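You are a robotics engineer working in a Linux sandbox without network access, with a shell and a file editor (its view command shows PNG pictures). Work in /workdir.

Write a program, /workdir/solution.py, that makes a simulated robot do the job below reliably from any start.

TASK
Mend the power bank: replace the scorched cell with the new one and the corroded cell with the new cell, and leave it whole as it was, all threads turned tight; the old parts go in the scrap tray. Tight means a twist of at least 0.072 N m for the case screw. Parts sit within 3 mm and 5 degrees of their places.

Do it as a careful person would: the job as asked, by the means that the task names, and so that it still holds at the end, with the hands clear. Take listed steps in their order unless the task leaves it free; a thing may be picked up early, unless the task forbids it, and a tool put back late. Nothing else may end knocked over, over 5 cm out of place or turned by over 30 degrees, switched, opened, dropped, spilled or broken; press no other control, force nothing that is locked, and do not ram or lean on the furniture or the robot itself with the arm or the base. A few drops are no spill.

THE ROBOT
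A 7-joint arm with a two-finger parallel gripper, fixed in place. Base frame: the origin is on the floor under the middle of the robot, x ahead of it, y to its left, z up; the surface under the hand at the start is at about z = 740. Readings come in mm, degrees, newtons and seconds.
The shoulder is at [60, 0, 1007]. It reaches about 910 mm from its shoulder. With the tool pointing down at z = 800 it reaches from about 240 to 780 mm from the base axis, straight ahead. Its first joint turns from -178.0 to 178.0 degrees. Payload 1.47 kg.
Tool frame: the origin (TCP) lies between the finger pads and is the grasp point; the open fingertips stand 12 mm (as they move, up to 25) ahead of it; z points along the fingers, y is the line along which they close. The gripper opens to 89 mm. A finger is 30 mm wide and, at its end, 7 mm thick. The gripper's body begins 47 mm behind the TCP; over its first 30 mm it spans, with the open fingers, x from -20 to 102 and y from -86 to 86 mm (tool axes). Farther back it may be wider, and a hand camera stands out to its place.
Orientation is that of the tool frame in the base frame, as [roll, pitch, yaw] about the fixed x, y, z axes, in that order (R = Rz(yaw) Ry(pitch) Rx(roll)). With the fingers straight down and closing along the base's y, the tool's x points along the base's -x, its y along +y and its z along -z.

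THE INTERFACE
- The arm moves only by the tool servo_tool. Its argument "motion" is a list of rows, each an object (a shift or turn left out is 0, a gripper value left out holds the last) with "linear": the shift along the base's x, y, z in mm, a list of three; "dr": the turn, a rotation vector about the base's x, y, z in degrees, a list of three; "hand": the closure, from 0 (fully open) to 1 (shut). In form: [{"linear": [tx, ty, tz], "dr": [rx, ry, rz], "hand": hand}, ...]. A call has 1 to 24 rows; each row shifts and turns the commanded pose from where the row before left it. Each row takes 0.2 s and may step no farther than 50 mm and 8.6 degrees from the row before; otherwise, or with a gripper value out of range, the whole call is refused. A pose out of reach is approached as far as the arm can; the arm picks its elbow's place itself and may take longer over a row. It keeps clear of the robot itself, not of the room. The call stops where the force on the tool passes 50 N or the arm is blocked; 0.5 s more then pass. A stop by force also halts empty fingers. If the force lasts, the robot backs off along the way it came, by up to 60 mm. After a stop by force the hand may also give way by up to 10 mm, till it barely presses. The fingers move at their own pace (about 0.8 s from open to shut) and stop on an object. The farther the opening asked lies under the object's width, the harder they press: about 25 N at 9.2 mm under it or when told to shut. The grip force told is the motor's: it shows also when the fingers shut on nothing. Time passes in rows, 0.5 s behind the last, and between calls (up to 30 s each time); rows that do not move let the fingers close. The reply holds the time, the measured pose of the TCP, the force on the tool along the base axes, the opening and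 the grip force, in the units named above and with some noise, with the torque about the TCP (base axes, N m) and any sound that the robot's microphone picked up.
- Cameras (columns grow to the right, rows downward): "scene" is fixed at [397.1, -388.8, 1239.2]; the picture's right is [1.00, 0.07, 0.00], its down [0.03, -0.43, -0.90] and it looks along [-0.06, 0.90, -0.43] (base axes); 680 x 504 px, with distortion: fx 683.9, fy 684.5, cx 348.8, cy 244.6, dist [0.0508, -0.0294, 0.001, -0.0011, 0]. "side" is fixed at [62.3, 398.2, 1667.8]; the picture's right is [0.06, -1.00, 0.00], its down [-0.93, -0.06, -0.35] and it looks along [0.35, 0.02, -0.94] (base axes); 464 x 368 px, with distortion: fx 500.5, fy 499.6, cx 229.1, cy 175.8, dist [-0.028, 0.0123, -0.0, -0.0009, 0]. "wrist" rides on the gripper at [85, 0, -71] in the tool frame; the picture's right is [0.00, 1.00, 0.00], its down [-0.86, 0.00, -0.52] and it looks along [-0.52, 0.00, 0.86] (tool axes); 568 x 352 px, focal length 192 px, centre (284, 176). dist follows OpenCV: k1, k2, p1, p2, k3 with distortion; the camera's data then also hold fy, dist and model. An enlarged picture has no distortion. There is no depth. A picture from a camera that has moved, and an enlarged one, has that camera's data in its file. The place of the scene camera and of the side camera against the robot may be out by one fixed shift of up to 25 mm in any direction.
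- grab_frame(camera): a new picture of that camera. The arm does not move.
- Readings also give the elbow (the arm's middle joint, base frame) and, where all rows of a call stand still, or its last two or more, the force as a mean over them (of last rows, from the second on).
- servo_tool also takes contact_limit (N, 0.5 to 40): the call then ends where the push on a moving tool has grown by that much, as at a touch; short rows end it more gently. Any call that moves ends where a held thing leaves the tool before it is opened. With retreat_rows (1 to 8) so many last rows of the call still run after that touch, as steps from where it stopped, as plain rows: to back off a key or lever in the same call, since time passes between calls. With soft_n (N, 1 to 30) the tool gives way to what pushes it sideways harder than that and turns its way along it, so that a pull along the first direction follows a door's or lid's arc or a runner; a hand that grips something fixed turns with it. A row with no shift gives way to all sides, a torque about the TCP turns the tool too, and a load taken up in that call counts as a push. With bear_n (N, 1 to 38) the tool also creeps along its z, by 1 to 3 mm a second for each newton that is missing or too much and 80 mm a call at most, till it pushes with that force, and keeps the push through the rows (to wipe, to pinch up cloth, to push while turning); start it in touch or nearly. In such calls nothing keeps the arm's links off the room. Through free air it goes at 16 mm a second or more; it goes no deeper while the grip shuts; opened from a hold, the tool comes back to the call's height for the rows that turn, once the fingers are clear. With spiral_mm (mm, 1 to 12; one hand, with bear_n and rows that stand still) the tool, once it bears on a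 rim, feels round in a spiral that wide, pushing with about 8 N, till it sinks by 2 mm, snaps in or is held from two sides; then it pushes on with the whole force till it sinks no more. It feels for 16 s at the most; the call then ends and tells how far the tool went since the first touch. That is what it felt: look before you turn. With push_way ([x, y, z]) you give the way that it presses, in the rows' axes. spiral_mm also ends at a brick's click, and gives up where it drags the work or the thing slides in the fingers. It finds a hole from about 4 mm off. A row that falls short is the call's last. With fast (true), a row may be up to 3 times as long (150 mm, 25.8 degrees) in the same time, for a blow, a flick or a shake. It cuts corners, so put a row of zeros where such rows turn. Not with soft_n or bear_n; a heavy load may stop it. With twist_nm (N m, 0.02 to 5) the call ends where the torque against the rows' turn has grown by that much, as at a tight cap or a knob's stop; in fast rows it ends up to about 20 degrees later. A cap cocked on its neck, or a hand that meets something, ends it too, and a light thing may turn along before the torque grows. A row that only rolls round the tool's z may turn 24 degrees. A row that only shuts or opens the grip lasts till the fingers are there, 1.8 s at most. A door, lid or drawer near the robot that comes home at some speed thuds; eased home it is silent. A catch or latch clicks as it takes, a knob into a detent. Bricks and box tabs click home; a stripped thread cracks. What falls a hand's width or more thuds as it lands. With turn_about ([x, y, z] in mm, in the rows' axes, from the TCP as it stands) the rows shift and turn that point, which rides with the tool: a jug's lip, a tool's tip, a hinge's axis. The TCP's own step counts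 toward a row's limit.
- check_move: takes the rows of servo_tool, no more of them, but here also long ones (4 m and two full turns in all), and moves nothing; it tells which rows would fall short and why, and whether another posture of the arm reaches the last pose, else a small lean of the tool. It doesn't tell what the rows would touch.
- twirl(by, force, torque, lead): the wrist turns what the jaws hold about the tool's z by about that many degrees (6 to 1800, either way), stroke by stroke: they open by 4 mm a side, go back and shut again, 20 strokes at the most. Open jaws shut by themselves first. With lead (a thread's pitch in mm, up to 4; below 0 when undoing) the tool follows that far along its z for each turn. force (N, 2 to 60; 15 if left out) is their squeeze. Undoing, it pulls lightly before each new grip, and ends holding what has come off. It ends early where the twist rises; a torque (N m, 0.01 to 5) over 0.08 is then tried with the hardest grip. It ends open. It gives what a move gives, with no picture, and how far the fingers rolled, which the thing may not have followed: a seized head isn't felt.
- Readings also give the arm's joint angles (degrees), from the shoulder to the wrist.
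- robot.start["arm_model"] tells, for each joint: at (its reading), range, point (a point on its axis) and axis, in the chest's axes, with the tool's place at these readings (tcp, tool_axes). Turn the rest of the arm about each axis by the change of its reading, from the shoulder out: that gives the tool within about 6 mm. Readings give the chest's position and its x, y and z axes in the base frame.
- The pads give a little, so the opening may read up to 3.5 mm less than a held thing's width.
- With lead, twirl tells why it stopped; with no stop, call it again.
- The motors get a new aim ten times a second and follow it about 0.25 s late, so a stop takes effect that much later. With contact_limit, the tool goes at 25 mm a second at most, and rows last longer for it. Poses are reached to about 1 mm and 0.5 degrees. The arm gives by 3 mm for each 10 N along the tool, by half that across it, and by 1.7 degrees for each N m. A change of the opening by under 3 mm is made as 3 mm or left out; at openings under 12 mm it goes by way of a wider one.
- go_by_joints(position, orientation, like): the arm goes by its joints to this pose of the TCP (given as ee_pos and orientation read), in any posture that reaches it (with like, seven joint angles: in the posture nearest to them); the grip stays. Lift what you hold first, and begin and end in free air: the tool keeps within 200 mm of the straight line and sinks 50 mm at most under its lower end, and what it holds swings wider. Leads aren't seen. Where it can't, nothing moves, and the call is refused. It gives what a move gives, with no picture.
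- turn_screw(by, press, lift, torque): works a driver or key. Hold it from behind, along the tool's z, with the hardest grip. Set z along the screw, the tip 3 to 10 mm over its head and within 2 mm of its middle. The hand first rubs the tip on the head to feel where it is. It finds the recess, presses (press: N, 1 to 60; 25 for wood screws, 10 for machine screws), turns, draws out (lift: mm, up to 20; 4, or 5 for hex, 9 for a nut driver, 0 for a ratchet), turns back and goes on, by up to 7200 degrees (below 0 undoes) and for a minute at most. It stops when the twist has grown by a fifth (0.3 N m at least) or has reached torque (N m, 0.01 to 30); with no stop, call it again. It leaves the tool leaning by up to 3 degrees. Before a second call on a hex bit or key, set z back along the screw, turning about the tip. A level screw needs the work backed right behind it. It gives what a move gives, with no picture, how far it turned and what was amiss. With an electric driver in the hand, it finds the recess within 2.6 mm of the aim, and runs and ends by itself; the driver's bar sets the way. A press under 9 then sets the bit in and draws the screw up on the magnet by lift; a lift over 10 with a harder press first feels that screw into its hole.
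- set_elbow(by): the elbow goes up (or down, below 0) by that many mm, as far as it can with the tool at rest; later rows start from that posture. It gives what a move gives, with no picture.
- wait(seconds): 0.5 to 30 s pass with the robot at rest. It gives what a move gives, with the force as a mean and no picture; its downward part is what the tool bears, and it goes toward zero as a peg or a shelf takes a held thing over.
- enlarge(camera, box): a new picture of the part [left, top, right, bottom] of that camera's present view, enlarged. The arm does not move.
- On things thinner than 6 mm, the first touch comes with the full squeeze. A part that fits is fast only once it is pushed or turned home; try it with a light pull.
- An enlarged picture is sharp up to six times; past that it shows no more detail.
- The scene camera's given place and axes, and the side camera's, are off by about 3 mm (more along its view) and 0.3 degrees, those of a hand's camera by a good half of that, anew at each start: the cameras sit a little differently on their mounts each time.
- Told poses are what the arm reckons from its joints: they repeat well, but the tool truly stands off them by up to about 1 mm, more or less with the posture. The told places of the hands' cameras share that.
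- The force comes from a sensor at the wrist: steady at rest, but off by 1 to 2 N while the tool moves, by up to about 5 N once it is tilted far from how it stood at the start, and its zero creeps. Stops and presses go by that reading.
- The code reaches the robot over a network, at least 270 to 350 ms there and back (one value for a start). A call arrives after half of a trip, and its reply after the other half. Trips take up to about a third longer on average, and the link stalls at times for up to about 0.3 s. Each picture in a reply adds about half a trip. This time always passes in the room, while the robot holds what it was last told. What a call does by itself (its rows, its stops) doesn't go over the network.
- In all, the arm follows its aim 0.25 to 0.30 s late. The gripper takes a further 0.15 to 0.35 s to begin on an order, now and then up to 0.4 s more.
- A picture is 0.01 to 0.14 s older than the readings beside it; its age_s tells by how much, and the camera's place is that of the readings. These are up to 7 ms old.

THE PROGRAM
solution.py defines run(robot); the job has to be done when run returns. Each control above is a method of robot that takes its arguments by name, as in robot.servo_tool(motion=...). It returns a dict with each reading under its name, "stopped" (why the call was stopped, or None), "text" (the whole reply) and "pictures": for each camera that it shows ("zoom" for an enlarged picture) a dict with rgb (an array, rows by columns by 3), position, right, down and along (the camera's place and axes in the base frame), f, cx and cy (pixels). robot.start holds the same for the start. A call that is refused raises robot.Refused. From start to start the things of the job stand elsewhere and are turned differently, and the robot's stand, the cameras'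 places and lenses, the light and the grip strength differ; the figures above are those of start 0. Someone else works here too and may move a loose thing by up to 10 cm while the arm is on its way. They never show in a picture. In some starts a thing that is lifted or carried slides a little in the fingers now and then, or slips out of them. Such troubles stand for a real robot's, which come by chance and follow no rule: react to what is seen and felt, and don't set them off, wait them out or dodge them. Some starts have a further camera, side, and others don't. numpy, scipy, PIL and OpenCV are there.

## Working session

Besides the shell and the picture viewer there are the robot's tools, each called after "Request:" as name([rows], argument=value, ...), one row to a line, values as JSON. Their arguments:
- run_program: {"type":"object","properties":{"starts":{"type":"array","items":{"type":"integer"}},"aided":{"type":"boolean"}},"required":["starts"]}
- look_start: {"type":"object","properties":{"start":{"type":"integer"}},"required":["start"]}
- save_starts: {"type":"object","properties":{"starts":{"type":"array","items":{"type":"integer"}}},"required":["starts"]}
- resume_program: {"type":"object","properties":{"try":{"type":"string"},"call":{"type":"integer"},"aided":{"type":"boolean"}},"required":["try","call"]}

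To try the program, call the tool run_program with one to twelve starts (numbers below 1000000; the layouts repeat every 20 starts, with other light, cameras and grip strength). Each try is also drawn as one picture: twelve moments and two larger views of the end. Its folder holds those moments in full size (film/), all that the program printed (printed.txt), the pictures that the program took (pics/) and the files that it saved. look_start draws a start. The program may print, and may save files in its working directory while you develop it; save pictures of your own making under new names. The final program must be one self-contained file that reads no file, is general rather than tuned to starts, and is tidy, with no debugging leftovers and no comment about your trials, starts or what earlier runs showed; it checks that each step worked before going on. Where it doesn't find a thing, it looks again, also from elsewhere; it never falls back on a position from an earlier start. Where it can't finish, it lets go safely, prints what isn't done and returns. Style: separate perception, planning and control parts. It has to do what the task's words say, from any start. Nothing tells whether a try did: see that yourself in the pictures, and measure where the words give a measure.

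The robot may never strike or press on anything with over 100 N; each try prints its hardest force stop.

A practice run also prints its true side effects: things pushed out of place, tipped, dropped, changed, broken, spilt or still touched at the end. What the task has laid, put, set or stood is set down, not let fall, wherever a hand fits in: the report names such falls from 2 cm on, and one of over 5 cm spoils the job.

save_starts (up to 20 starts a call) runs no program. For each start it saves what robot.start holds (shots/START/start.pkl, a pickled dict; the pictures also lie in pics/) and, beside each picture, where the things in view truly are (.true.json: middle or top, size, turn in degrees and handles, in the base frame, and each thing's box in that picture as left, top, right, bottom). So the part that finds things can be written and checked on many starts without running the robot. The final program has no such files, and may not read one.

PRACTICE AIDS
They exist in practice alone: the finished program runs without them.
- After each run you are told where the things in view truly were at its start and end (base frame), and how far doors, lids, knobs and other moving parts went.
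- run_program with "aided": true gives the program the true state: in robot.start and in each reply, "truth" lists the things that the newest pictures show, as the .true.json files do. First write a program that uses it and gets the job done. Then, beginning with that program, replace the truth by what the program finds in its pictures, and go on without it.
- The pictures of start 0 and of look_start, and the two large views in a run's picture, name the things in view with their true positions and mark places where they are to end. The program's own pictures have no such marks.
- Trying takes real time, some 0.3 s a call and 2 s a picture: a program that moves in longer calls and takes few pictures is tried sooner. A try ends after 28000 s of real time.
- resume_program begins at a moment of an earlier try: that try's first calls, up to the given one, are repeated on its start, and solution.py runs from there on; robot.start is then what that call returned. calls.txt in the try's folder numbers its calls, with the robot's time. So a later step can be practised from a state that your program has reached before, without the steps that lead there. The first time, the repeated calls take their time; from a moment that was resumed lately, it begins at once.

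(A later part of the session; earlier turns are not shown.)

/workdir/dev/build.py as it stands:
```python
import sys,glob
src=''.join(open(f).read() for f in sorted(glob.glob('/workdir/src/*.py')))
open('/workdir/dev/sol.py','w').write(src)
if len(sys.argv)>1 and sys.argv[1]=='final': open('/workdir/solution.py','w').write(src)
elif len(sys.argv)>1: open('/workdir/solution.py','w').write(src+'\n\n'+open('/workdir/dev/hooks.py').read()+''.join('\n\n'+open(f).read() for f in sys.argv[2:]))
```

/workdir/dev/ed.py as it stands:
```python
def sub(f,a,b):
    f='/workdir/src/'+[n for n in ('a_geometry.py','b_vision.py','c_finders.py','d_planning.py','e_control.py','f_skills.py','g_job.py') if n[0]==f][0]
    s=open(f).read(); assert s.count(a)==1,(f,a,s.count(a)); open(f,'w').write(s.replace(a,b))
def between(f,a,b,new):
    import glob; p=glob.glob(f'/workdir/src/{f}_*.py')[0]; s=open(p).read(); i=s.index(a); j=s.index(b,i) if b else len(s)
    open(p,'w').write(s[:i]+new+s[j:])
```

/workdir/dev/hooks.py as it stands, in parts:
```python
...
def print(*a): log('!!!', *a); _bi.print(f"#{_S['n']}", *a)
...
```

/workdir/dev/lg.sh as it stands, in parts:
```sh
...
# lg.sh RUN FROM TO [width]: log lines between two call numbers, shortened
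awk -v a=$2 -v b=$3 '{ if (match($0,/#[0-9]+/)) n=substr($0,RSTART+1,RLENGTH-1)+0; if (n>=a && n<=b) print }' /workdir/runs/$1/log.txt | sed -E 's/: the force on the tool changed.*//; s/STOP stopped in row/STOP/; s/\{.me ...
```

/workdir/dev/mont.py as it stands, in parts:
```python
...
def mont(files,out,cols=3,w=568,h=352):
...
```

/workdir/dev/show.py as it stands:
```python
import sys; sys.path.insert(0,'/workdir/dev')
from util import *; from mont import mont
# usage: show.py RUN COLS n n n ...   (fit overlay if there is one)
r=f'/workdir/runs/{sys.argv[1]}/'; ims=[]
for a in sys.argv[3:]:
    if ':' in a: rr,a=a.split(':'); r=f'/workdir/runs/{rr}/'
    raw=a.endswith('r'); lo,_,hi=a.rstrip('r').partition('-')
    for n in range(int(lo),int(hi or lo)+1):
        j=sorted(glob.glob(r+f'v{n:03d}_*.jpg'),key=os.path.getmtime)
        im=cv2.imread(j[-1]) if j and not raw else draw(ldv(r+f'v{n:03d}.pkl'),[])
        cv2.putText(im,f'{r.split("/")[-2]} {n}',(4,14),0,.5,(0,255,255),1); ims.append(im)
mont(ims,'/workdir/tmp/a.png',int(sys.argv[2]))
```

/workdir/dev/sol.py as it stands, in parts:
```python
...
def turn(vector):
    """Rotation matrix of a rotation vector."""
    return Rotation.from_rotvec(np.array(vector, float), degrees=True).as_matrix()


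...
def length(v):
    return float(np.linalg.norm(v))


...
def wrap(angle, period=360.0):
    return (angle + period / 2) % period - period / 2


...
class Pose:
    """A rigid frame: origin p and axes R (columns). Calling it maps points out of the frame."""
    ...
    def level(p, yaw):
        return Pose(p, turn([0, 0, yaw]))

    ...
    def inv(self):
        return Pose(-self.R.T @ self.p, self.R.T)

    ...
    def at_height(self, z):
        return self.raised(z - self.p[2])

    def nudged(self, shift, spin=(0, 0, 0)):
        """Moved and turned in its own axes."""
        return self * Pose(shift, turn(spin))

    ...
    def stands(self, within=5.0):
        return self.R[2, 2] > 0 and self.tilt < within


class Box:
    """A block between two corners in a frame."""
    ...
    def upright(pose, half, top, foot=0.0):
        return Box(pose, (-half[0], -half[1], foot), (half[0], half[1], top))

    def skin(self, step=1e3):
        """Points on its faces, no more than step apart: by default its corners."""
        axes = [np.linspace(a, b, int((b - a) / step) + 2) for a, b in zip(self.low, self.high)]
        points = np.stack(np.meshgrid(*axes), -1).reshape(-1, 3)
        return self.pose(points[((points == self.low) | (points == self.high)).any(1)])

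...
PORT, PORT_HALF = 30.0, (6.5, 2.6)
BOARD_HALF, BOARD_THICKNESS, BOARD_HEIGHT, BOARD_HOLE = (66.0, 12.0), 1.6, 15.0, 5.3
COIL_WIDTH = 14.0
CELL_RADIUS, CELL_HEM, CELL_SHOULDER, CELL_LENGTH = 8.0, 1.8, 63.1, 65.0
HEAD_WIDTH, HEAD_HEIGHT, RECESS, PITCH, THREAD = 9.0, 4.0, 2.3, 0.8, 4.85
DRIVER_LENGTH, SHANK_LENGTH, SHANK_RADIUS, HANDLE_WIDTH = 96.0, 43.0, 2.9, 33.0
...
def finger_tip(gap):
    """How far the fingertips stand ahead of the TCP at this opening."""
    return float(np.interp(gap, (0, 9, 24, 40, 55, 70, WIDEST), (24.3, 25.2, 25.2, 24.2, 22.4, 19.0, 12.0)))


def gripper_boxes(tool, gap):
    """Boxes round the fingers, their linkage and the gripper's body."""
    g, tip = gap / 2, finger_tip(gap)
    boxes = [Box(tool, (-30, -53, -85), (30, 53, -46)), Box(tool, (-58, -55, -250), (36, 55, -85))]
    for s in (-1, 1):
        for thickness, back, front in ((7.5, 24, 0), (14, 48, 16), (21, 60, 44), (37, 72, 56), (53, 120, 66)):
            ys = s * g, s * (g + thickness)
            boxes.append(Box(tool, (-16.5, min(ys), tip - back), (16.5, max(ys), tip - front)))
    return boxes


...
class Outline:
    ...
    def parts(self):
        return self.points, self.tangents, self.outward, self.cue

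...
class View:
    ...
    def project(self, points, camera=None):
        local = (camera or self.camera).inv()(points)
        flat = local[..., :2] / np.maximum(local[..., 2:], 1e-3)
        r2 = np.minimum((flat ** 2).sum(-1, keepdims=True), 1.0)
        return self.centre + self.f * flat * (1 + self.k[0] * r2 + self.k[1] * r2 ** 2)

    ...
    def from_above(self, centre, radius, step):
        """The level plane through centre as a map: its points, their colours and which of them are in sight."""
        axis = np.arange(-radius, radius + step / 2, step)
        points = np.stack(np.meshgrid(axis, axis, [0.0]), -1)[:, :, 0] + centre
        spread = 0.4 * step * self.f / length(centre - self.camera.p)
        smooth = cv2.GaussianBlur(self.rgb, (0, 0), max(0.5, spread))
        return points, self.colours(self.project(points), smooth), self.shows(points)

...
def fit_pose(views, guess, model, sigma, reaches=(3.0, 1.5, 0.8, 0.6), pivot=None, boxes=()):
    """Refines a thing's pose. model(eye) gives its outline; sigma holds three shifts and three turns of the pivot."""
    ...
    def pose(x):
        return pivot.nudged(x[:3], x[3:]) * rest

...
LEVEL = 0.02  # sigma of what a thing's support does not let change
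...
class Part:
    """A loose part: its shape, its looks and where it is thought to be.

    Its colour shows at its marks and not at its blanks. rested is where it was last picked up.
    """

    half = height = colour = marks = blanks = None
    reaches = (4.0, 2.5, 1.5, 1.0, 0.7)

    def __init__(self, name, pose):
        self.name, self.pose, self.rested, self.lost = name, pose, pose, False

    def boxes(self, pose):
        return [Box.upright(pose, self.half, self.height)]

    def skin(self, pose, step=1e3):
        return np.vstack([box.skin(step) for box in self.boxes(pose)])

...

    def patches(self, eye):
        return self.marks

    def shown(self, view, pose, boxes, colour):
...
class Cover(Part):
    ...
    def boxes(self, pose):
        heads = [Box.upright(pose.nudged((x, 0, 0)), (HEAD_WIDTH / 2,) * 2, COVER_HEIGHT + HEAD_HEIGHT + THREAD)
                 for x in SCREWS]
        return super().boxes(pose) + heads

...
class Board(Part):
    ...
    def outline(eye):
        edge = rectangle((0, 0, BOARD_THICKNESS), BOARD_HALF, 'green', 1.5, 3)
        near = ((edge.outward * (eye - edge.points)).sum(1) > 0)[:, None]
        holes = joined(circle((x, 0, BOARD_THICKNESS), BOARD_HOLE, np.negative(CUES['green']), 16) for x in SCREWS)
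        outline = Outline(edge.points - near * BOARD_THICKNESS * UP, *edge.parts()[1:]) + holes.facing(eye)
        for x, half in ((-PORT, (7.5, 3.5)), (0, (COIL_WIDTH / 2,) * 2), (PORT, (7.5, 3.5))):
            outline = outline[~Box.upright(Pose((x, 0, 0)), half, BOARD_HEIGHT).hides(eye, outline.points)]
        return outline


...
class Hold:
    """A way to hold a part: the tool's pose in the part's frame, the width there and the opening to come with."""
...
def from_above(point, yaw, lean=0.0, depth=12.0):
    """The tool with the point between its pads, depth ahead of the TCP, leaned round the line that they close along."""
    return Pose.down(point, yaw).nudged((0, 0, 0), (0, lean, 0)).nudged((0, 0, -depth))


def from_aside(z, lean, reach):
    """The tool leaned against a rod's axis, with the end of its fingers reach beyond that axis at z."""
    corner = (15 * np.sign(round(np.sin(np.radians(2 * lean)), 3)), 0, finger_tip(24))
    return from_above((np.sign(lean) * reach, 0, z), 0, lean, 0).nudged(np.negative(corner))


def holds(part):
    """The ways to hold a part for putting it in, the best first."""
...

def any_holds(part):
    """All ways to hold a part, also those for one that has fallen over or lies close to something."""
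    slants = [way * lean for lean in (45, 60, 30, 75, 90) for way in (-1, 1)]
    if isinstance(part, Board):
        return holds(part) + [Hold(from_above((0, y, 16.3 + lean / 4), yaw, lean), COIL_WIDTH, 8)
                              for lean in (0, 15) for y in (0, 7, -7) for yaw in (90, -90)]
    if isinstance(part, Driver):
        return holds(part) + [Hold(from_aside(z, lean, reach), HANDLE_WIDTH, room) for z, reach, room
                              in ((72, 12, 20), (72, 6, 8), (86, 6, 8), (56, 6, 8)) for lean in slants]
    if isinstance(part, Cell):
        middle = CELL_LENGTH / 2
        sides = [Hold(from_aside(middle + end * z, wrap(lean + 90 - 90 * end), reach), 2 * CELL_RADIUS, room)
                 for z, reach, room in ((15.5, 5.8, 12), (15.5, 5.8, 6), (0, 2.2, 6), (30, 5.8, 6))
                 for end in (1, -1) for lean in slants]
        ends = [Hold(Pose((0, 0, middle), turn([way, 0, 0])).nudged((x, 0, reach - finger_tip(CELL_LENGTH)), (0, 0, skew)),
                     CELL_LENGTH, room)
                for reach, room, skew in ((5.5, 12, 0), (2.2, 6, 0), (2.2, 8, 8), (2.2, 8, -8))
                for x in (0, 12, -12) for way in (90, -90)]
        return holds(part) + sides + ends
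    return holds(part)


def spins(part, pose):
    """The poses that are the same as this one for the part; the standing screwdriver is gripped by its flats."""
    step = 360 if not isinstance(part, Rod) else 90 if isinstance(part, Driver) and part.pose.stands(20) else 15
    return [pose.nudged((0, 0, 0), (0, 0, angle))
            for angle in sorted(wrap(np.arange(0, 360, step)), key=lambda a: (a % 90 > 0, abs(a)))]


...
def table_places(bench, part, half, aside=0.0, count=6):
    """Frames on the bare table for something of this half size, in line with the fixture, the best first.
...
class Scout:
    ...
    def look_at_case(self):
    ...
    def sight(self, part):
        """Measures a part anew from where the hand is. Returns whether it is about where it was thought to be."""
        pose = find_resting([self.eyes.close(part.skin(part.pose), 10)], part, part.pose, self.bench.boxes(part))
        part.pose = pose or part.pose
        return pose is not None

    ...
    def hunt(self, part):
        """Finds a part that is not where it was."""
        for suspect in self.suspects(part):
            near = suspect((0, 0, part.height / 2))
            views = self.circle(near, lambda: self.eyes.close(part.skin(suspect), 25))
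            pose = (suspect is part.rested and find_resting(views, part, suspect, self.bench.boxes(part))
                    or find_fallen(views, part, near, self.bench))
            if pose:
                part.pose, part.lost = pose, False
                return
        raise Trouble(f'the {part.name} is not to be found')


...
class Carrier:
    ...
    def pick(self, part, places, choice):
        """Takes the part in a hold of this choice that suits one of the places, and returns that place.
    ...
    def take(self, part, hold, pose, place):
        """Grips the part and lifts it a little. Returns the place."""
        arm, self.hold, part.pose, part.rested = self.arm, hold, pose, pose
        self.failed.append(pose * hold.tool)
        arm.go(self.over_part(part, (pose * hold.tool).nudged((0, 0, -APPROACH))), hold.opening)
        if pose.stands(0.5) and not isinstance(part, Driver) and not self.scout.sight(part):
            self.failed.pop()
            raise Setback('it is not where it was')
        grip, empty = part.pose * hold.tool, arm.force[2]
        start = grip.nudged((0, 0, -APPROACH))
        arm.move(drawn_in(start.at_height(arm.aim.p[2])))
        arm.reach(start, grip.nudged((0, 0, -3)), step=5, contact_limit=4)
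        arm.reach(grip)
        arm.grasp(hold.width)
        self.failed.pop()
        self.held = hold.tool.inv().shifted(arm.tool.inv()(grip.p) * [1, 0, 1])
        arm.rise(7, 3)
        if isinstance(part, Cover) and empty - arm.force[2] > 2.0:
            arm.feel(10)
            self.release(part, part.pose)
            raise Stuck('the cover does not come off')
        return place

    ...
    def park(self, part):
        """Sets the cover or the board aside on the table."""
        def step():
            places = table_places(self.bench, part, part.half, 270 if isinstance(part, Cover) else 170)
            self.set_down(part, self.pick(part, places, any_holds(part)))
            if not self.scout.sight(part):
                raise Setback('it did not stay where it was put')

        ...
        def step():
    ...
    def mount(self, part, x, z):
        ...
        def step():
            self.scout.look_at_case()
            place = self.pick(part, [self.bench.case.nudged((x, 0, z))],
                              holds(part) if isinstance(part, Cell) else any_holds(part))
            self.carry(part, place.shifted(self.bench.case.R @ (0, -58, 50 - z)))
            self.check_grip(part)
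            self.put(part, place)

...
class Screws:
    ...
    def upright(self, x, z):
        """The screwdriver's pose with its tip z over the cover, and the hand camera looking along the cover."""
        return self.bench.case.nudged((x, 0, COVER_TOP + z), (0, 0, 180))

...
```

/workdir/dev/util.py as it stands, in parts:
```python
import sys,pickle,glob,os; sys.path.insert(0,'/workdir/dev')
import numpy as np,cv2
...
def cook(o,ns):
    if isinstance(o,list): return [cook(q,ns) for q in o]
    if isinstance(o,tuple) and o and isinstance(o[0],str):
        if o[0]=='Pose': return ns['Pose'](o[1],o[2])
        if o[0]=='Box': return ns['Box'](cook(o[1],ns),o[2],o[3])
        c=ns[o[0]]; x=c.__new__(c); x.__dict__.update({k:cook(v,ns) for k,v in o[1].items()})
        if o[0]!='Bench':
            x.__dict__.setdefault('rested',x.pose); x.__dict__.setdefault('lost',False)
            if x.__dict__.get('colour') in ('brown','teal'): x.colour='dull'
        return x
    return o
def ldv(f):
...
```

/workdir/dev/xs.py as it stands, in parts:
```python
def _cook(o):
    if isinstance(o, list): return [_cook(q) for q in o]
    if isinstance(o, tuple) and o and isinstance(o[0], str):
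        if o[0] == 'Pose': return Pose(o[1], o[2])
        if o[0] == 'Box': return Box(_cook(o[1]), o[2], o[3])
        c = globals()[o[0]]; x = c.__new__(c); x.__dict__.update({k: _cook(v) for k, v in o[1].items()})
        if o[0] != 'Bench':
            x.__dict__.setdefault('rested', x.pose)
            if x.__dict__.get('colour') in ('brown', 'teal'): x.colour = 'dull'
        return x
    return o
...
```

```bash
cd /workdir && grep -n "does not reach\|met something\|did not stay" runs/042_start74/log.txt | cut -c1-80; awk '/v049/{f=1} f' runs/042_start74/log.txt | grep -v "circle<\|pic v" | head -60 | sed -E 's/: the force on the tool changed.*//; s/ T \[[^]]*\]//; s/ +/ /g' | cut -c1-190; grep -c "straighten" runs/042_*/log.txt
```

```text
302:!!! The board: the arm does not reach there.
337:!!! The board: the hand met something on its way.
387:!!! The board: it did not stay where it was put.
 > spots [(0.82, [-1.0, -61.0, 8.0]), (0.36, [-31.0, -59.0, 8.0]), (0.34, [30.0, -60.0, 7.0])]
 fit find_resting<find_fallen<find_fallen ['v046', 'v047', 'v048', 'v049'] x [ 0.06 -0.05 0.01 0. 0. -0.01] share 0.66
 > find_resting None
 > fallen ('[ -0.12 -60.45 1.28] y-0.7 t[0.1 0.6]', [365.0, -160.0, 748.0], [0.0, 0.01, 1.0]) [0.88, 0.89, 0.91, 0.88, 0.88, 0.88, 0.9, 0.26, 0.35, 0.17, 0.14]
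 > choose_hold [('hold', array([-0. , 0. , 28.3]), 0), '[ -0.12 -60.45 1.28] y-0.7 t[0.1 0.6]', '[ 40.4 -124.8 0.42] y0.0 t[0. 0.]']
#236 568s go<take<pick [ -0.64 -59.88 64.4 ] y89.3 t[0. 0.8] F [ 0. -0.1 -0.1] g 22.1 0.1 q7 -26 q [-26, -2, -1] 
#237 569s take<pick<park [ 0.36 -59.58 64.5 ] y89.3 t[0. 0.7] F [ 0.2 -0.2 0.3] g 22.1 0.1 q7 -26 q [-26, -2, -1] 
#238 572s reach<take<pick [ -0.14 -59.48 33.1 ] y89.3 t[0. 0.7] F [0.3 0.1 2.3] g 22.1 0.6 q7 -26 q [-26, -2, -1] 
#239 573s reach<take<pick [ -0.14 -59.68 33.1 ] y89.3 t[0. 0.6] F [-2. -0.4 7.8] g 22.1 0.3 q7 -26 q [-26, -2, -1] 
!!! The board: the arm does not reach there.
#240 574s open<let_go<park [ -0.04 -59.68 33.1 ] y89.3 t[0. 0.6] F [-1.6 -0.2 7.7] g 22.1 0.1 q7 -26 q [-26, -2, -1] 
#241 579s rise<let_go<park [ -0.34 -60.58 141.9 ] y89.3 t[-0.1 0.7] F [ 0.3 -0.1 0.3] g 22.1 0.0 q7 -26 q [-25, -2, -1] 
 > spots [(0.7, [-0.0, -61.0, 7.0]), (0.23, [32.0, -61.0, 9.0]), (0.15, [-35.0, -58.0, 11.0])]
 > spots [(0.82, [-1.0, -60.0, 8.0]), (0.36, [-31.0, -60.0, 7.0]), (0.31, [37.0, -61.0, 8.0])]
 fit find_resting<find_fallen<find_fallen ['v054', 'v055', 'v056', 'v057'] x [ 0.27 0.03 0.02 -0. 0. -0.03] share 0.78
 > find_resting [ -0. -60.3 0.02] y-0.7 t[-0. 0.]
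 > fallen ('[ -0. -60.3 0.02] y-0.7 t[-0. 0.]', [365.0, -160.0, 747.0], [-0.0, 0.0, 1.0]) [0.91, 0.91, 0.9, 0.9, 0.9, 0.9, 0.89, 0.36, 0.27, 0.18, 0.17]
 > choose_hold [('hold', array([ 0. , 0. , 28.3]), 0), '[ -0. -60.3 0.02] y-0.7 t[-0. 0.]', '[ 75.34 -104.7 0.42] y0.0 t[0. 0.]']
#261 636s go<take<pick [ 0.16 -60.28 144.4 ] y-90.8 t[-0.2 0. ] F [0.3 0.2 0.1] g 21.8 0.0 q7 131 q [-81, 52, 28] 
#262 638s go<take<pick [ -0.14 -60.68 63.4 ] y-90.7 t[-0.1 0. ] F [ 0.5 -0.1 0.1] g 21.8 0.1 q7 138 q [-92, 68, 22] 
 fit find_resting<sight<take ['v058'] x [ 0.42 0. -0. -0. 0. -0.03] share 0.86
 > find_resting [ -0.01 -59.88 0.01] y-0.8 t[-0. 0.]
#264 640s take<pick<park [ 0.36 -59.28 63.4 ] y-90.7 t[-0.1 0. ] F [0.4 0. 0.2] g 21.8 0.1 q7 138 q [-93, 68, 21] 
#265 643s reach<take<pick [ 0.36 -59.18 33.4 ] y-90.7 t[-0.1 -0.1] F [-0.1 0.2 0.7] g 21.8 0.0 q7 160 q [-106, 76, -9] STOP stopped in row 10
!!! The board: the hand met something on its way.
#266 644s open<let_go<park [ 0.46 -60.08 33.4 ] y-90.7 t[-0.1 0. ] F [0.5 0. 0.6] g 21.8 0.1 q7 159 q [-106, 77, -8] 
#267 648s rise<let_go<park [ 0.06 -59.48 145.2 ] y-90.7 t[-0.2 0. ] F [ 0.1 -0.1 0.1] g 21.8 0.0 q7 131 q [-82, 54, 29] 
 > spots [(0.71, [-1.0, -61.0, 8.0]), (0.26, [30.0, -61.0, 8.0]), (0.2, [-35.0, -60.0, 7.0])]
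#283 694s straighten<go<circle [ -0.41 -106.68 362.5 ] y-89.8 t[-0.1 -0.1] F [0.2 0. 0.1] g 88.7 0.1 q7 114 q [-98, 38, 29] 
#284 697s straighten<go<circle [ 49.86 -24.44 362.1 ] y58.8 t[-0.2 -0.2] F [ 0.3 -0.2 0.3] g 88.7 0.0 q7 0 q [-32, 0, 0] 
 > spots [(0.82, [1.0, -60.0, 8.0]), (0.33, [32.0, -62.0, 9.0]), (0.33, [-31.0, -61.0, 8.0])]
 fit find_resting<find_fallen<find_fallen ['v063', 'v064', 'v065', 'v066'] x [-0. 0.17 0.02 -0. 0. 0.01] share 0.81
 > find_resting [ 0.35 -59.63 0.02] y-0.6 t[-0. 0.]
 > fallen ('[ 0.35 -59.63 0.02] y-0.6 t[-0. 0.]', [366.0, -160.0, 747.0], [-0.0, 0.0, 1.0]) [0.91, 0.91, 0.91, 0.91, 0.91, 0.88, 0.89, 0.3, 0.36, 0.17, 0.14]
 > choose_hold [('hold', array([-0. , -3.1, 31.6]), 15), '[ 0.35 -59.63 0.02] y-0.6 t[-0. 0.]', '[ 75.34 -104.7 0.42] y0.0 t[0. 0.]']
#289 711s go<take<pick [ 0.29 -71.78 65.3 ] y89.4 t[ 0. -15.1] F [ 0.5 -0.3 0.2] g 22.1 0.0 q7 -46 q [-15, -16, 18] 
 fit find_resting<sight<take ['v067'] x [-0.3 -0.16 -0. -0. -0. 0.06] share 1.00
 > find_resting [ 0.51 -59.92 0.01] y-0.6 t[-0. -0.]
#291 713s take<pick<park [ 0.19 -71.78 65.3 ] y89.4 t[ 0. -15.1] F [0.2 0. 0.4] g 22.1 0.1 q7 -46 q [-15, -16, 18] 
#292 716s reach<take<pick [ 0.27 -63.78 34.8 ] y89.3 t[ -0.1 -15.1] F [ 0.5 -0.1 0.5] g 22.1 0.1 q7 -64 q [-1, -23, 42] 
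#293 717s reach<take<pick [ 0.66 -61.98 33.1 ] y89.4 t[ -0.1 -15.2] F [0.3 0.1 3.6] g 22.1 0.1 q7 -67 q [0, -23, 45] 
#294 718s open<shut<grasp [ 0.67 -63.18 32.7 ] y89.5 t[ -0.1 -15.1] F [-0.3 -1.4 5.8] g 13.9 27.9 q7 -66 q [0, -23, 45] 
#295 720s rise<take<pick [ 0.57 -63.18 38.5 ] y89.4 t[ -0.3 -15. ] F [ 0.3 -0.4 0.1] g 13.9 28.0 q7 -60 q [-2, -23, 37] 
#296 723s set_down<park<open_case [ 75.69 -108.07 48.3 ] y90.0 t[ -0. -15.] F [ 0.5 0.1 -0.2] g 13.9 28.0 q7 -72 q [-11, -33, 30] 
 > held ('[ 75.36 -103.93 14.98] y-0.2 t[ 0. -0.4]', 'moved 0.6') [0.95, 0.95, 0.95]
#298 726s lower<set_down<park [ 75.49 -107.87 45.1 ] y90.0 t[ -0.1 -15. ] F [ 0.2 -0.1 0.1] g 13.9 27.8 q7 -74 q [-10, -33, 33] 
#299 727s reach<lower<set_down [ 75.39 -107.97 45. ] y90.0 t[ -0. -15.] F [ 0.3 0.1 -0.2] g 13.9 28.0 q7 -74 q [-10, -33, 33] 
#300 731s feel<lower<set_down [ 75.29 -108.17 32.7 ] y90.0 t[ -0. -15.] F [ 0.4 -0.1 0.1] g 13.9 27.7 q7 -84 q [-7, -34, 45] STOP stopped in row 13
#301 732s open<release<set_down [ 75.39 -108.17 32.7 ] y90.0 t[ -0.1 -15. ] F [ 0.4 -0.2 0.5] g 21.8 0.1 q7 -84 q [-7, -34, 45] 
#302 734s release<set_down<park [ 75.09 -108.67 58.2 ] y90.0 t[ -0.1 -15. ] F [ 0.4 -0.2 -0.2] g 21.8 0.0 q7 -66 q [-14, -32, 23] 
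 fit find_resting<sight<park ['v069'] x [-0.75 -0.36 0. -0. 0. -0.6 ] share 0.04
 > find_resting None
!!! The board: it did not stay where it was put.
#304 736s open<let_go<park [ 75.09 -108.67 58.1 ] y90.0 t[ -0. -15.] F [ 0.8 -0.1 -0.2] g 21.8 0.1 q7 -66 q [-14, -32, 23] 
#305 739s rise<let_go<park [ 75.39 -108.57 145.8 ] y90.0 t[ -0.1 -15.1] F [ 0.5 -0.3 0. ] g 21.8 0.2 q7 -50 q [-27, -22, 3] 
 > spots [(0.73, [49.0, -102.0, 8.0]), (0.27, [80.0, -102.0, 8.0]), (0.21, [17.0, -102.0, 6.0])]
 > spots [(0.82, [49.0, -102.0, 7.0]), (0.3, [85.0, -102.0, 7.0]), (0.3, [11.0, -100.0, 7.0])]
 fit find_resting<find_fallen<find_fallen ['v074', 'v075', 'v076', 'v077'] x [-0.31 -0.16 0.01 -0. -0. -0.01] share 0.73
 > find_resting None
 > fallen ('[ 48.08 -101.48 1.13] y-0.8 t[0. 0.9]', [324.0, -208.0, 748.0], [0.0, 0.02, 1.0]) [0.89, 0.89, 0.9, 0.89, 0.9, 0.88, 0.88, 0.32, 0.35, 0.14, 0.15]
runs/042_start72/log.txt:0
runs/042_start73/log.txt:4
runs/042_start74/log.txt:10
runs/042_start75/log.txt:6
runs/042_start76/log.txt:8
runs/042_start77/log.txt:18
runs/042_start78/log.txt:8
runs/042_start79/log.txt:4
runs/042_start81/log.txt:8
runs/042_start86/log.txt:4
runs/042_start90/log.txt:14
runs/042_start91/log.txt:4
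```

```bash
cd /workdir && grep -h "^#23[6-9]\|^#240\|^#29[1-5]\|^#26[4-6]" runs/042_start74/log.txt | cut -c1-330; grep -i "moved\|someone\|mover" runs/042_start74/*.txt | head; ls runs/042_start74 | grep -v "^v[0-9]"; python3 dev/show.py 042_start74 3 58r 67r 68r 69r 74r 75r
```

```text
#236 568s go<take<pick [ -0.64 -59.88  64.4 ] y89.3 t[0.  0.8] F [ 0.  -0.1 -0.1] T [0.02, 0.01, 0.0] g 22.1 0.1 q7 -26 q [-26, -2, -1]  
#237 569s take<pick<park [  0.36 -59.58  64.5 ] y89.3 t[0.  0.7] F [ 0.2 -0.2  0.3] T [0.02, 0.04, 0.0] g 22.1 0.1 q7 -26 q [-26, -2, -1]  
#238 572s reach<take<pick [ -0.14 -59.48  33.1 ] y89.3 t[0.  0.7] F [0.3 0.1 2.3] T [0.07, 0.03, 0.0] g 22.1 0.6 q7 -26 q [-26, -2, -1]  
#239 573s reach<take<pick [ -0.14 -59.68  33.1 ] y89.3 t[0.  0.6] F [-2.  -0.4  7.8] T [0.04, 0.05, -0.01] g 22.1 0.3 q7 -26 q [-26, -2, -1]  
#240 574s open<let_go<park [ -0.04 -59.68  33.1 ] y89.3 t[0.  0.6] F [-1.6 -0.2  7.7] T [0.01, 0.1, -0.01] g 22.1 0.1 q7 -26 q [-26, -2, -1]  
#264 640s take<pick<park [  0.36 -59.28  63.4 ] y-90.7 t[-0.1  0. ] F [0.4 0.  0.2] T [-0.0, 0.06, 0.0] g 21.8 0.1 q7 138 q [-93, 68, 21]  
#265 643s reach<take<pick [  0.36 -59.18  33.4 ] y-90.7 t[-0.1 -0.1] F [-0.1  0.2  0.7] T [-0.01, 0.02, 0.0] g 21.8 0.0 q7 160 q [-106, 76, -9] STOP stopped in row 10: the force on the tool changed by as much as was asked; the commanded pose now lie 
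#266 644s open<let_go<park [  0.46 -60.08  33.4 ] y-90.7 t[-0.1  0. ] F [0.5 0.  0.6] T [-0.0, 0.12, 0.0] g 21.8 0.1 q7 159 q [-106, 77, -8]  
#291 713s take<pick<park [  0.19 -71.78  65.3 ] y89.4 t[  0.  -15.1] F [0.2 0.  0.4] T [-0.0, 0.04, 0.03] g 22.1 0.1 q7 -46 q [-15, -16, 18]  
#292 716s reach<take<pick [  0.27 -63.78  34.8 ] y89.3 t[ -0.1 -15.1] F [ 0.5 -0.1  0.5] T [0.01, 0.09, 0.04] g 22.1 0.1 q7 -64 q [-1, -23, 42]  
#293 717s reach<take<pick [  0.66 -61.98  33.1 ] y89.4 t[ -0.1 -15.2] F [0.3 0.1 3.6] T [0.02, 0.04, 0.03] g 22.1 0.1 q7 -67 q [0, -23, 45]  
#294 718s open<shut<grasp [  0.67 -63.18  32.7 ] y89.5 t[ -0.1 -15.1] F [-0.3 -1.4  5.8] T [-0.01, 0.09, 0.06] g 13.9 27.9 q7 -66 q [0, -23, 45]  
#295 720s rise<take<pick [  0.57 -63.18  38.5 ] y89.4 t[ -0.3 -15. ] F [ 0.3 -0.4  0.1] T [0.06, 0.06, 0.03] g 13.9 28.0 q7 -60 q [-2, -23, 37]  
runs/042_start74/log.txt:  > held ('[ 270.74 -119.79   14.93] y0.0 t[0. 0.]', 'moved 0.6') [0.87, 0.93, 0.94]
runs/042_start74/log.txt:  > held ('[  75.36 -103.93   14.98] y-0.2 t[ 0.  -0.4]', 'moved 0.6') [0.95, 0.95, 0.95]
runs/042_start74/log.txt:  > held ('[  75.03 -105.39   15.15] y-0.1 t[0.7 0.2]', 'moved 1.3') [0.92, 0.92, 0.92]
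runs/042_start74/log.txt:  > held ('[-21.17 -58.6   49.14] y-0.1 t[ 0.8 -0.4]', 'moved 1.2') [1.0, 1.0, 1.0]
runs/042_start74/log.txt:  > held ('[ 21.32 -58.82  47.62] y0.1 t[0.7 0.3]', 'moved 2.5') [0.99, 1.0, 1.0]
runs/042_start74/log.txt:  > held ('[ -0.37 -59.31  50.09] y0.2 t[ 0.4 -0.1]', 'moved 0.6') [0.93, 0.93, 0.93]
runs/042_start74/log.txt:  > held ('[  0.48 -59.15  49.55] y0.1 t[-0.1 -0. ]', 'moved 0.8') [0.99, 0.99, 0.99]
calls.txt
film
film.png
log.txt
pics
printed.txt
solution.py
table.pkl
```

View /workdir/tmp/a.png

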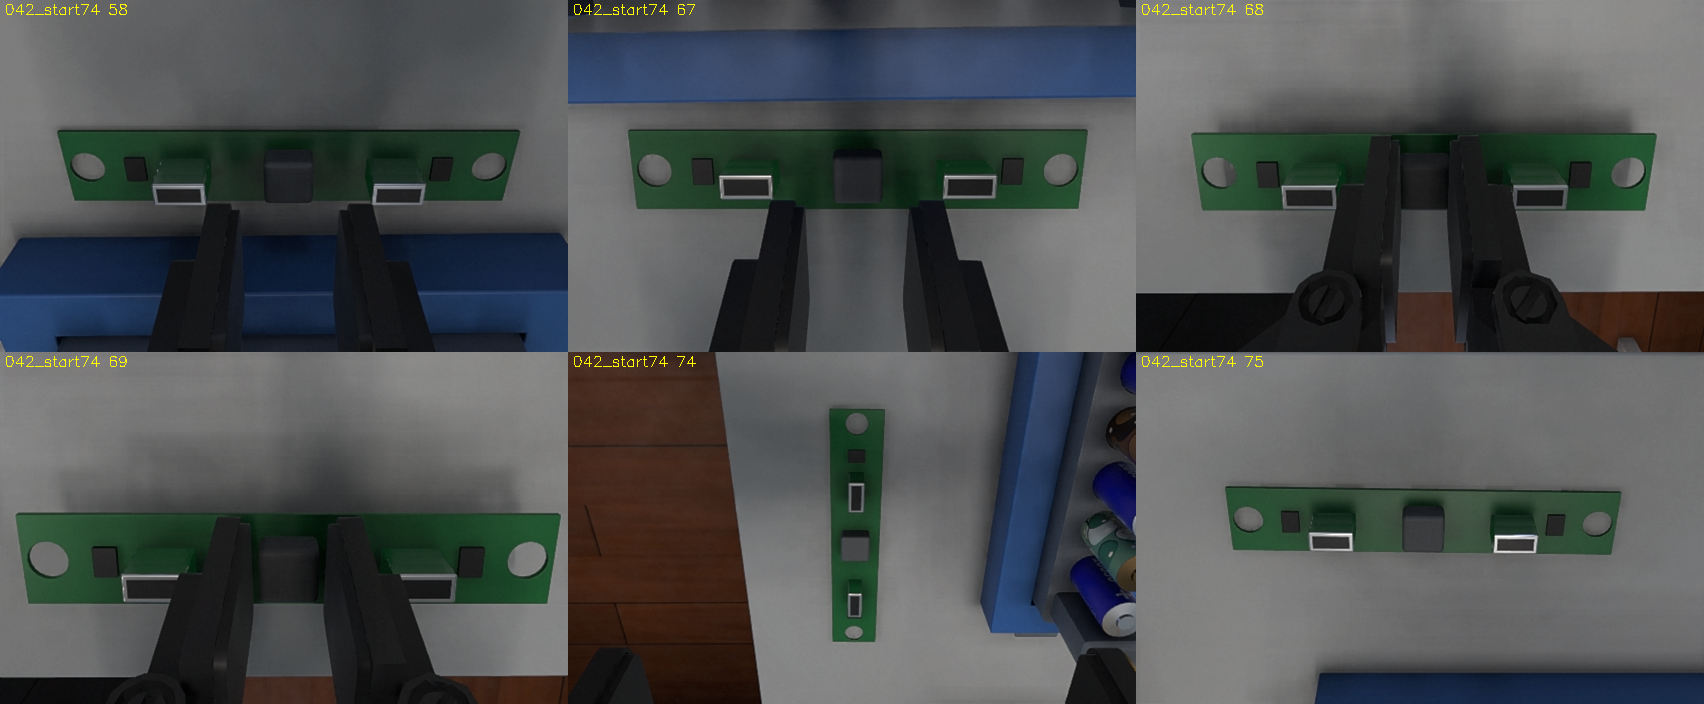

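```bash
cd /workdir && cat > tmp/ov.py <<'EOF'
import sys; sys.path.insert(0,'/workdir/dev')
from util import *; from mont import mont; import sol; from sol import *
ims=[]
def edges(im,v,b,col,up):
    c=b.skin(); L=b.pose.inv()(c)
    for i in range(8):
        for j in range(i):
            if (np.abs(L[i]-L[j])>1e-6).sum()==1:
                p,q=((v.project(c[[i,j]])+.5)*up-.5); cv2.line(im,tuple(p.round().astype(int)),tuple(q.round().astype(int)),col,1,cv2.LINE_AA)
for n in (58,67,75,74):
    v=ldv(f'/workdir/runs/042_start74/v{n:03d}.pkl'); b=v.bench; part=b.parts[1]
    g=part.pose if n<70 else b.fixture*Pose.level((48,-101.5,0),-0.8)
    p,s=fit_pose([v],g,part.outline,(4,4,LEVEL,LEVEL,LEVEL,3)); print(s)
    im=cv2.resize(np.clip(v.rgb**.6*190,0,255).astype(np.uint8)[:,:,::-1].copy(),None,fx=2,fy=2,interpolation=cv2.INTER_CUBIC)
    edges(im,v,Box.upright(p.nudged((30,0,0)),(6.5,2.8),15,1.6),(0,0,255),2); edges(im,v,Box.upright(p.nudged((-30,0,0)),(6.5,2.8),19,1.6),(255,0,255),2)
    edges(im,v,Box.upright(p,(7,7),10,1.6),(0,255,255),2)
    for bx in v.boxes[2:4]: edges(im,v,bx,(0,255,0),2)
    ims.append(im)
mont(ims,'/workdir/tmp/a.png',2,1136,704)
EOF
python3 tmp/ov.py
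```

```text
1.0
1.0
0.9090909090909091
1.0
```

View /workdir/tmp/a.png

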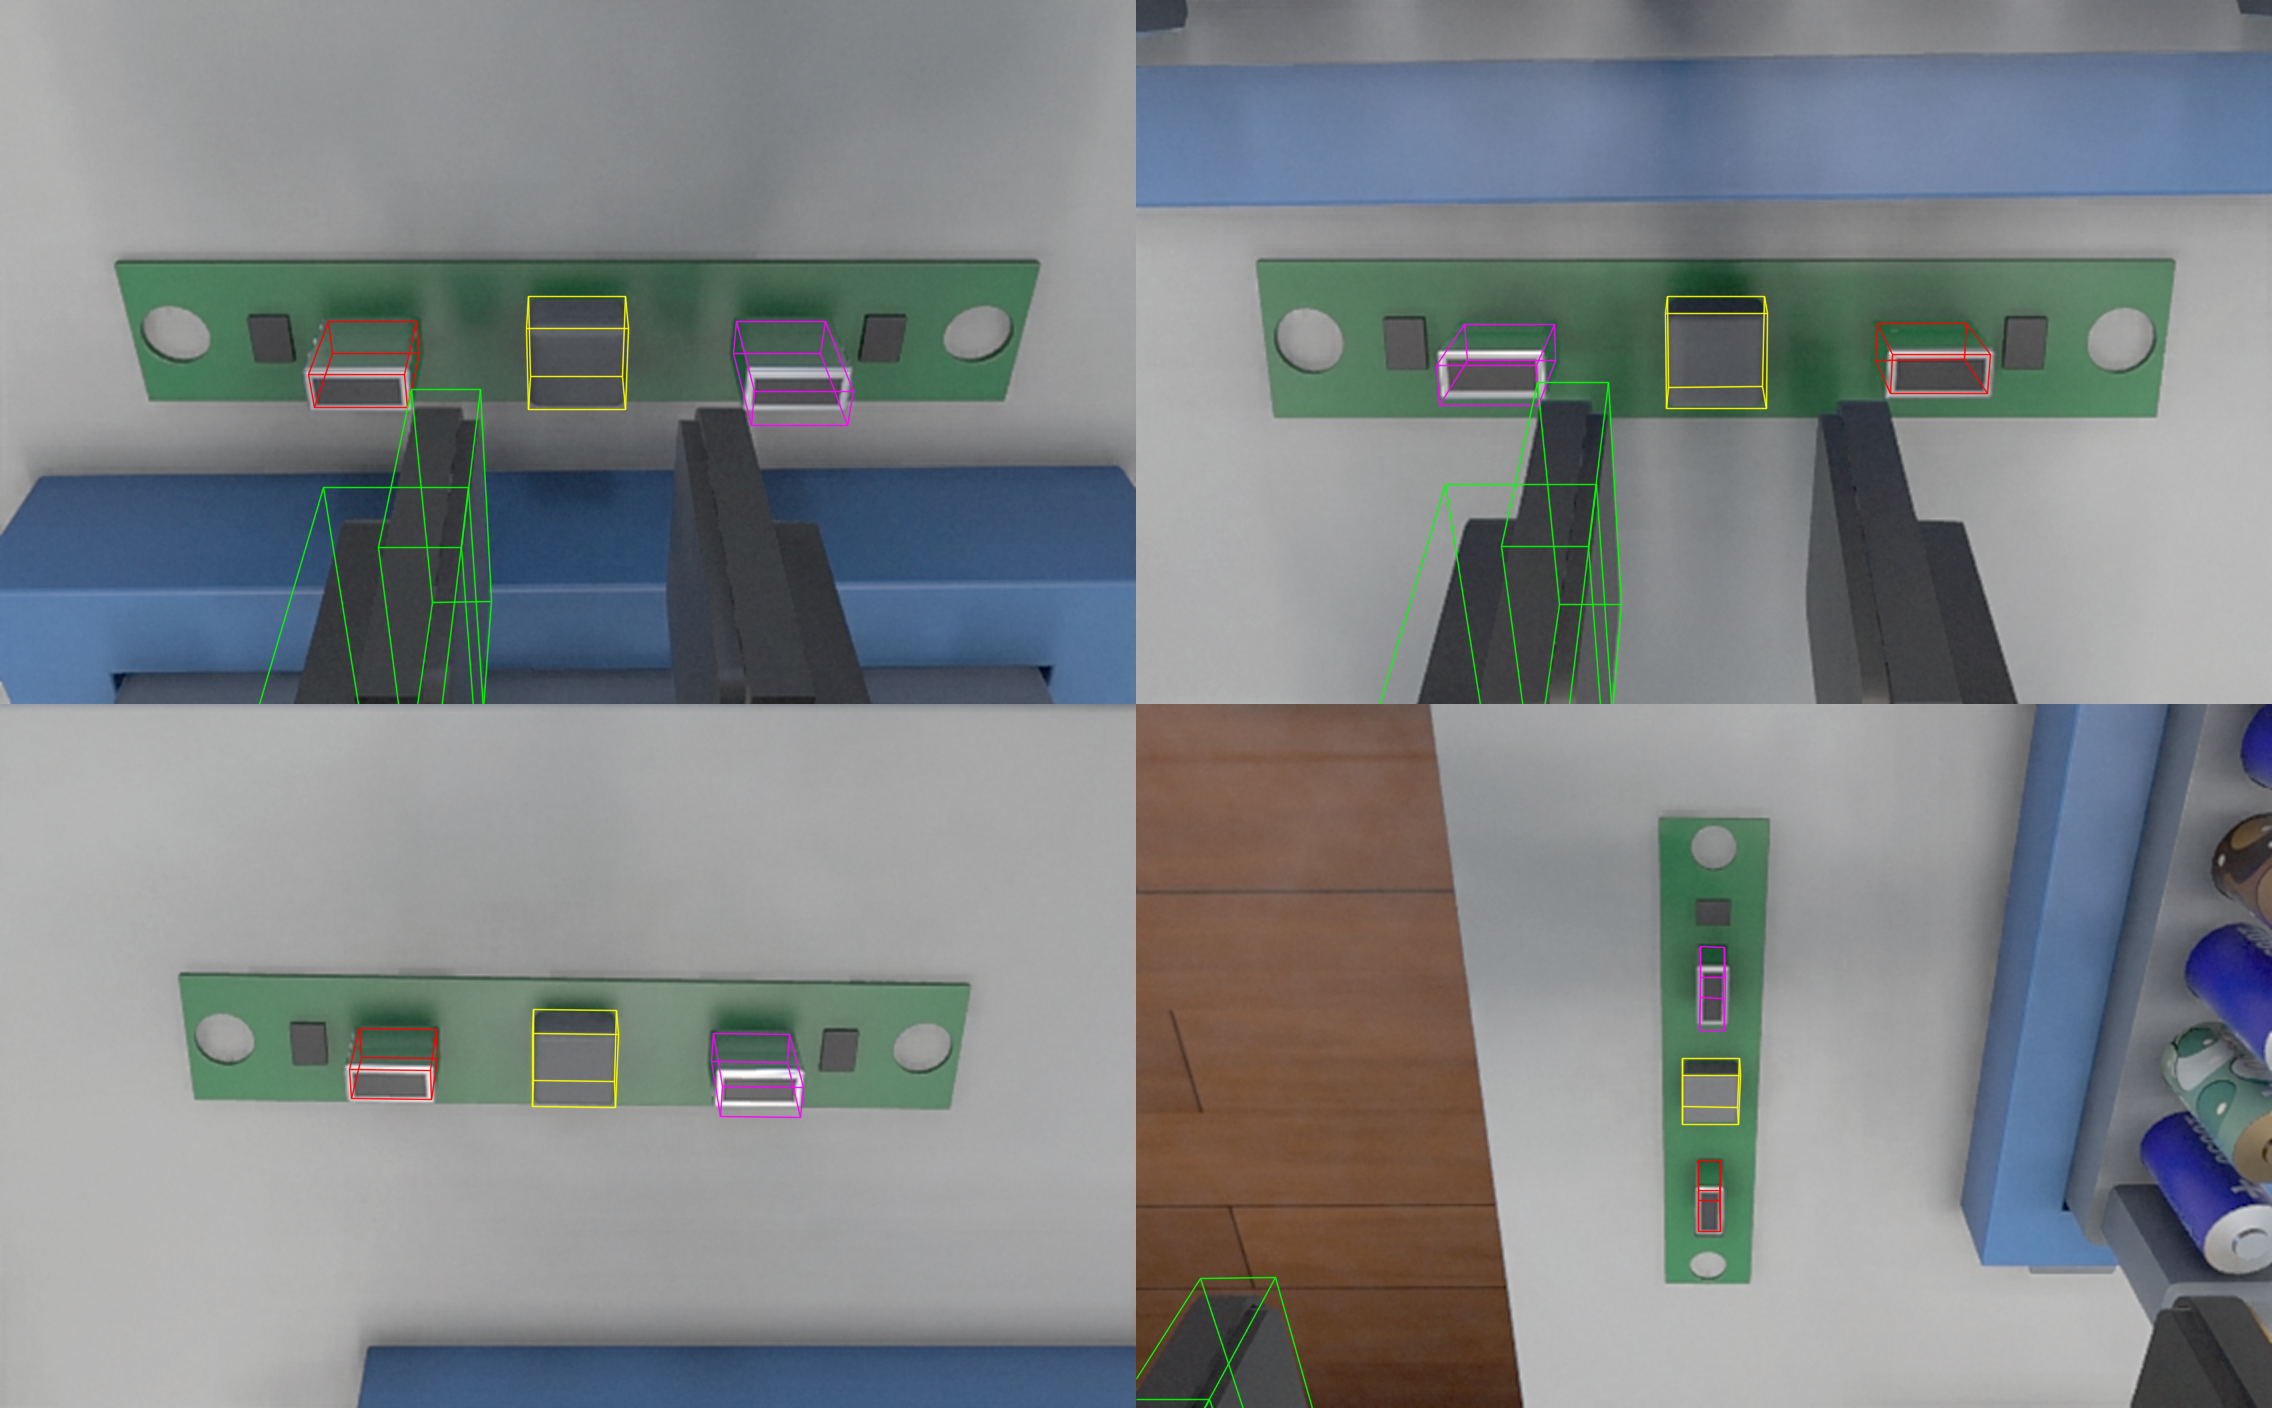

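```bash
cd /workdir && cat > tmp/e5.py <<'EOF'
import sys; sys.path.insert(0,'/workdir/dev')
from ed import *
sub('a',"COIL_WIDTH = 14.0\n","COIL_WIDTH, PORT_WIDTH = 14.0, 14.0\n")
sub('a',"(14, 48, 16)","(14, 48, 7)")
sub('c',"for x, half in ((-PORT, (7.5, 3.5)), (0, (COIL_WIDTH / 2,) * 2), (PORT, (7.5, 3.5))):","for x, half in ((-PORT, (PORT_WIDTH / 2, 4)), (0, (COIL_WIDTH / 2,) * 2), (PORT, (PORT_WIDTH / 2, 4))):")
between('d',"def any_holds(part):","def spins(",'''def any_holds(part):
    """All ways to hold a part, also those for one that has fallen over or lies close to something."""
    slants = [way * lean for lean in (45, 60, 30, 75, 90) for way in (-1, 1)]
    if isinstance(part, Board):
        return holds(part) + [Hold(from_above((x, y, 18.5 + lean / 4), yaw, lean), PORT_WIDTH, 8)
                              for lean, y, x, yaw in product((0, 15), (0, 7, -7), (-PORT, PORT), (90, -90))]
    if isinstance(part, Driver):
        grips = ((72, 12, HANDLE_WIDTH, 20), *((z, 6, HANDLE_WIDTH, 8) for z in (72, 86, 56)),
                 (20, 3, 2 * SHANK_RADIUS, 9))
        return holds(part) + [Hold(from_aside(z, lean, reach), width, room)
                              for z, reach, width, room in grips for lean in slants]
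    if isinstance(part, Cell):
        middle, tip = CELL_LENGTH / 2, finger_tip(CELL_LENGTH)
        sides = [Hold(from_aside(middle + end * z, wrap(lean + 90 - 90 * end), reach), 2 * CELL_RADIUS, room)
                 for z, reach, room in ((15.5, 5.8, 12), (15.5, 5.8, 6), (0, 2.2, 6), (30, 5.8, 6))
                 for end in (1, -1) for lean in slants]
        ends = [Hold(Pose((0, 0, middle), turn([way, 0, 0])).nudged((x, 0, reach - tip), (0, 0, skew)),
                     CELL_LENGTH, room)
                for reach, room, skew in ((5.5, 12, 0), (2.2, 6, 0), (2.2, 8, 8), (2.2, 8, -8))
                for x in (0, 12, -12) for way in (90, -90)]
        return holds(part) + sides + ends
    return holds(part)


''')
sub('c',"""    Its colour shows at its marks and not at its blanks. rested is where it was last picked up.
""","""    Its colour shows at its marks and not at its blanks. rested is where it was last picked up or put down,
    and hunted the pose at which it was last seen from four sides.
""")
sub('c',"""        self.name, self.pose, self.rested, self.lost = name, pose, pose, False
""","""        self.name, self.pose, self.rested, self.hunted, self.lost = name, pose, pose, None, False
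""")
sub('c',"""    def patches(self, eye):
        return self.marks
""","""    def sits_at(self, place):
        return length(self.pose.p - place.p) < 2 and self.pose.stands(3)

    def patches(self, eye):
        return self.marks
""")
sub('f',"part.pose, part.lost = pose, False","part.pose, part.hunted, part.lost = pose, pose, False")
sub('f',"""        arm, self.hold, part.pose, part.rested = self.arm, hold, pose, pose
""","""        sure = part.pose is part.hunted or isinstance(part, Driver)
        arm, self.hold, part.pose, part.rested = self.arm, hold, pose, pose
""")
sub('f',"if pose.stands(0.5) and not isinstance(part, Driver) and not self.scout.sight(part):","if not sure and not self.scout.sight(part):")
sub('f',"""        def step():
            places = table_places(""","""        def step():
            if part.sits_at(part.pose.at_height(self.bench.fixture.p[2])):
                return
            places = table_places(""")
sub('f',"""            self.scout.look_at_case()
            place = self.pick(""","""            if part.sits_at(self.bench.case.nudged((x, 0, z))):
                return
            self.scout.look_at_case()
            place = self.pick(""")
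EOF
python3 tmp/e5.py; python3 dev/build.py; sed -i "s/x.__dict__.setdefault('rested',x.pose);/x.__dict__.setdefault('rested',x.pose); x.__dict__.setdefault('hunted',None);/" dev/util.py; sed -i "s/x.__dict__.setdefault('rested', x.pose)/x.__dict__.setdefault('rested', x.pose); x.__dict__.setdefault('hunted', None)/" dev/xs.py; cat tmp/mc.py | head -50; cat tmp/t10.py
```

```text
import sys; sys.path.insert(0,'/workdir/tmp')
from lay import *
import time
kind=sys.argv[1]; N=int(sys.argv[2]); rng=np.random.default_rng(1); bad=[]; tot=0; t0=time.time(); how={}
for k,b in benches().items():
    parked(b)
    p={'cell':b.parts[3],'board':b.parts[1],'driver':b.parts[9]}[kind]
    if kind=='driver':
        b.parts[0].pose=b.case.raised(DECK); b.parts[1].pose=b.case.raised(POST_TOP)
    T0=Terrain(b,p,0); T=Terrain(b,p); pts=p.skin(Pose(),3); n=0
    tu=b.fixture.inv()(b.tray.p)[0]
    while n<N:
        lo,hi={'cell':(tu+30,220),'board':(-200,200),'driver':(-90,220)}[kind]
        f=b.fixture.nudged((rng.uniform(lo,hi),rng.uniform(-110,50),0)); yaw=rng.uniform(0,360)
        if kind=='board': pose=f.nudged((0,0,0),(0,0,rng.normal(0,12)))
        elif kind=='driver': pose=(f*Pose.rod((0,0,7),turn([0,0,yaw])@(1,0,0.14)))
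        else: pose=lying(p,f,yaw)
        free=lambda q: T0.heights[tuple(T0.squares(b.fixture.inv()(q(pts))).T[::-1])].max()==0
        if not free(pose): continue
        if kind=='cell' and rng.random()<0.5:
            w=np.cross(UP,pose.R[:,2])*rng.choice((-1,1)); q=pose
            for s in range(80):
                if not free(q.shifted(w)): pose=q; break
                q=q.shifted(w)
        n+=1; tot+=1; p.pose=pose
        places={'cell':lambda:tray_places(b,p),'board':lambda:[b.case.raised(POST_TOP)],'driver':lambda:[b.holder.nudged((*DRIVER_HOLE, HOLDER_FLOOR), (0, 0, 100))]}[kind]()
        plan=choose_hold(p,any_holds(p),places,T,[]); w='direct'
        if not plan: plan=next(filter(None,(choose_hold(p,any_holds(p),s,T,[]) for s in stopovers(b,p,T))),None); w='stop'
        if not plan:
            w='none'
            if len(bad)<24: bad.append(cv2.resize(top(b,[(x.skin(),(0,0,255)) for x in p.boxes(pose)])[35:145,80:280],None,fx=1.3,fy=1.3))
        else: w+=f' room{plan[0].opening-plan[0].width:.0f} w{plan[0].width:.0f}'
        how[w]=how.get(w,0)+1
    if kind=='cell': p.pose=b.socket(SOCKETS[1])
print(kind,tot,how,'%.1fs each'%((time.time()-t0)/tot))
if bad: sheet(bad,5); os.rename("/workdir/tmp/a.png",f"/workdir/tmp/mc_{kind}.png")
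import sys; sys.path.insert(0,'/workdir/tmp')
from lay import *
import time
for k,b in benches().items():
    parked(b); out=[]; t0=time.time()
    def d(plan): return 'NONE' if not plan else f"{(plan[1]*plan[0].tool).tilt:.0f}/{(plan[2]*plan[0].tool).tilt:.0f}@{plan[0].tool((0,0,12))[2]:.0f}"
    for i,j in ((1,7),(3,8)):
        c=b.parts[2+i]; plan=choose_hold(c,any_holds(c),tray_places(b,c),Terrain(b,c),[]); out.append('scrap '+d(plan)+(str(np.round(b.tray.inv()(plan[2].p)[:2])) if plan else ''))
        if plan: c.pose=plan[2]
        n=b.parts[j]; plan=choose_hold(n,holds(n),[b.socket(SOCKETS[i])],Terrain(b,n),[]); out.append('new '+d(plan))
        if plan: n.pose=plan[2]
    for p,z in ((b.parts[1],POST_TOP),(b.parts[0],DECK)):
        plan=choose_hold(p,any_holds(p),[b.case.raised(z)],Terrain(b,p),[]); out.append(p.name+' '+d(plan)+' r%.0f'%length((p.pose.p-SHOULDER)[:2])); p.pose=plan[2]
    p=b.parts[9]; out.append('drv '+d(choose_hold(p,holds(p),[b.case.nudged((0,0,COVER_TOP+10),(0,0,180))],Terrain(b,p),[])))
    print(k,' | '.join(out),'%.1fs'%(time.time()-t0))
```

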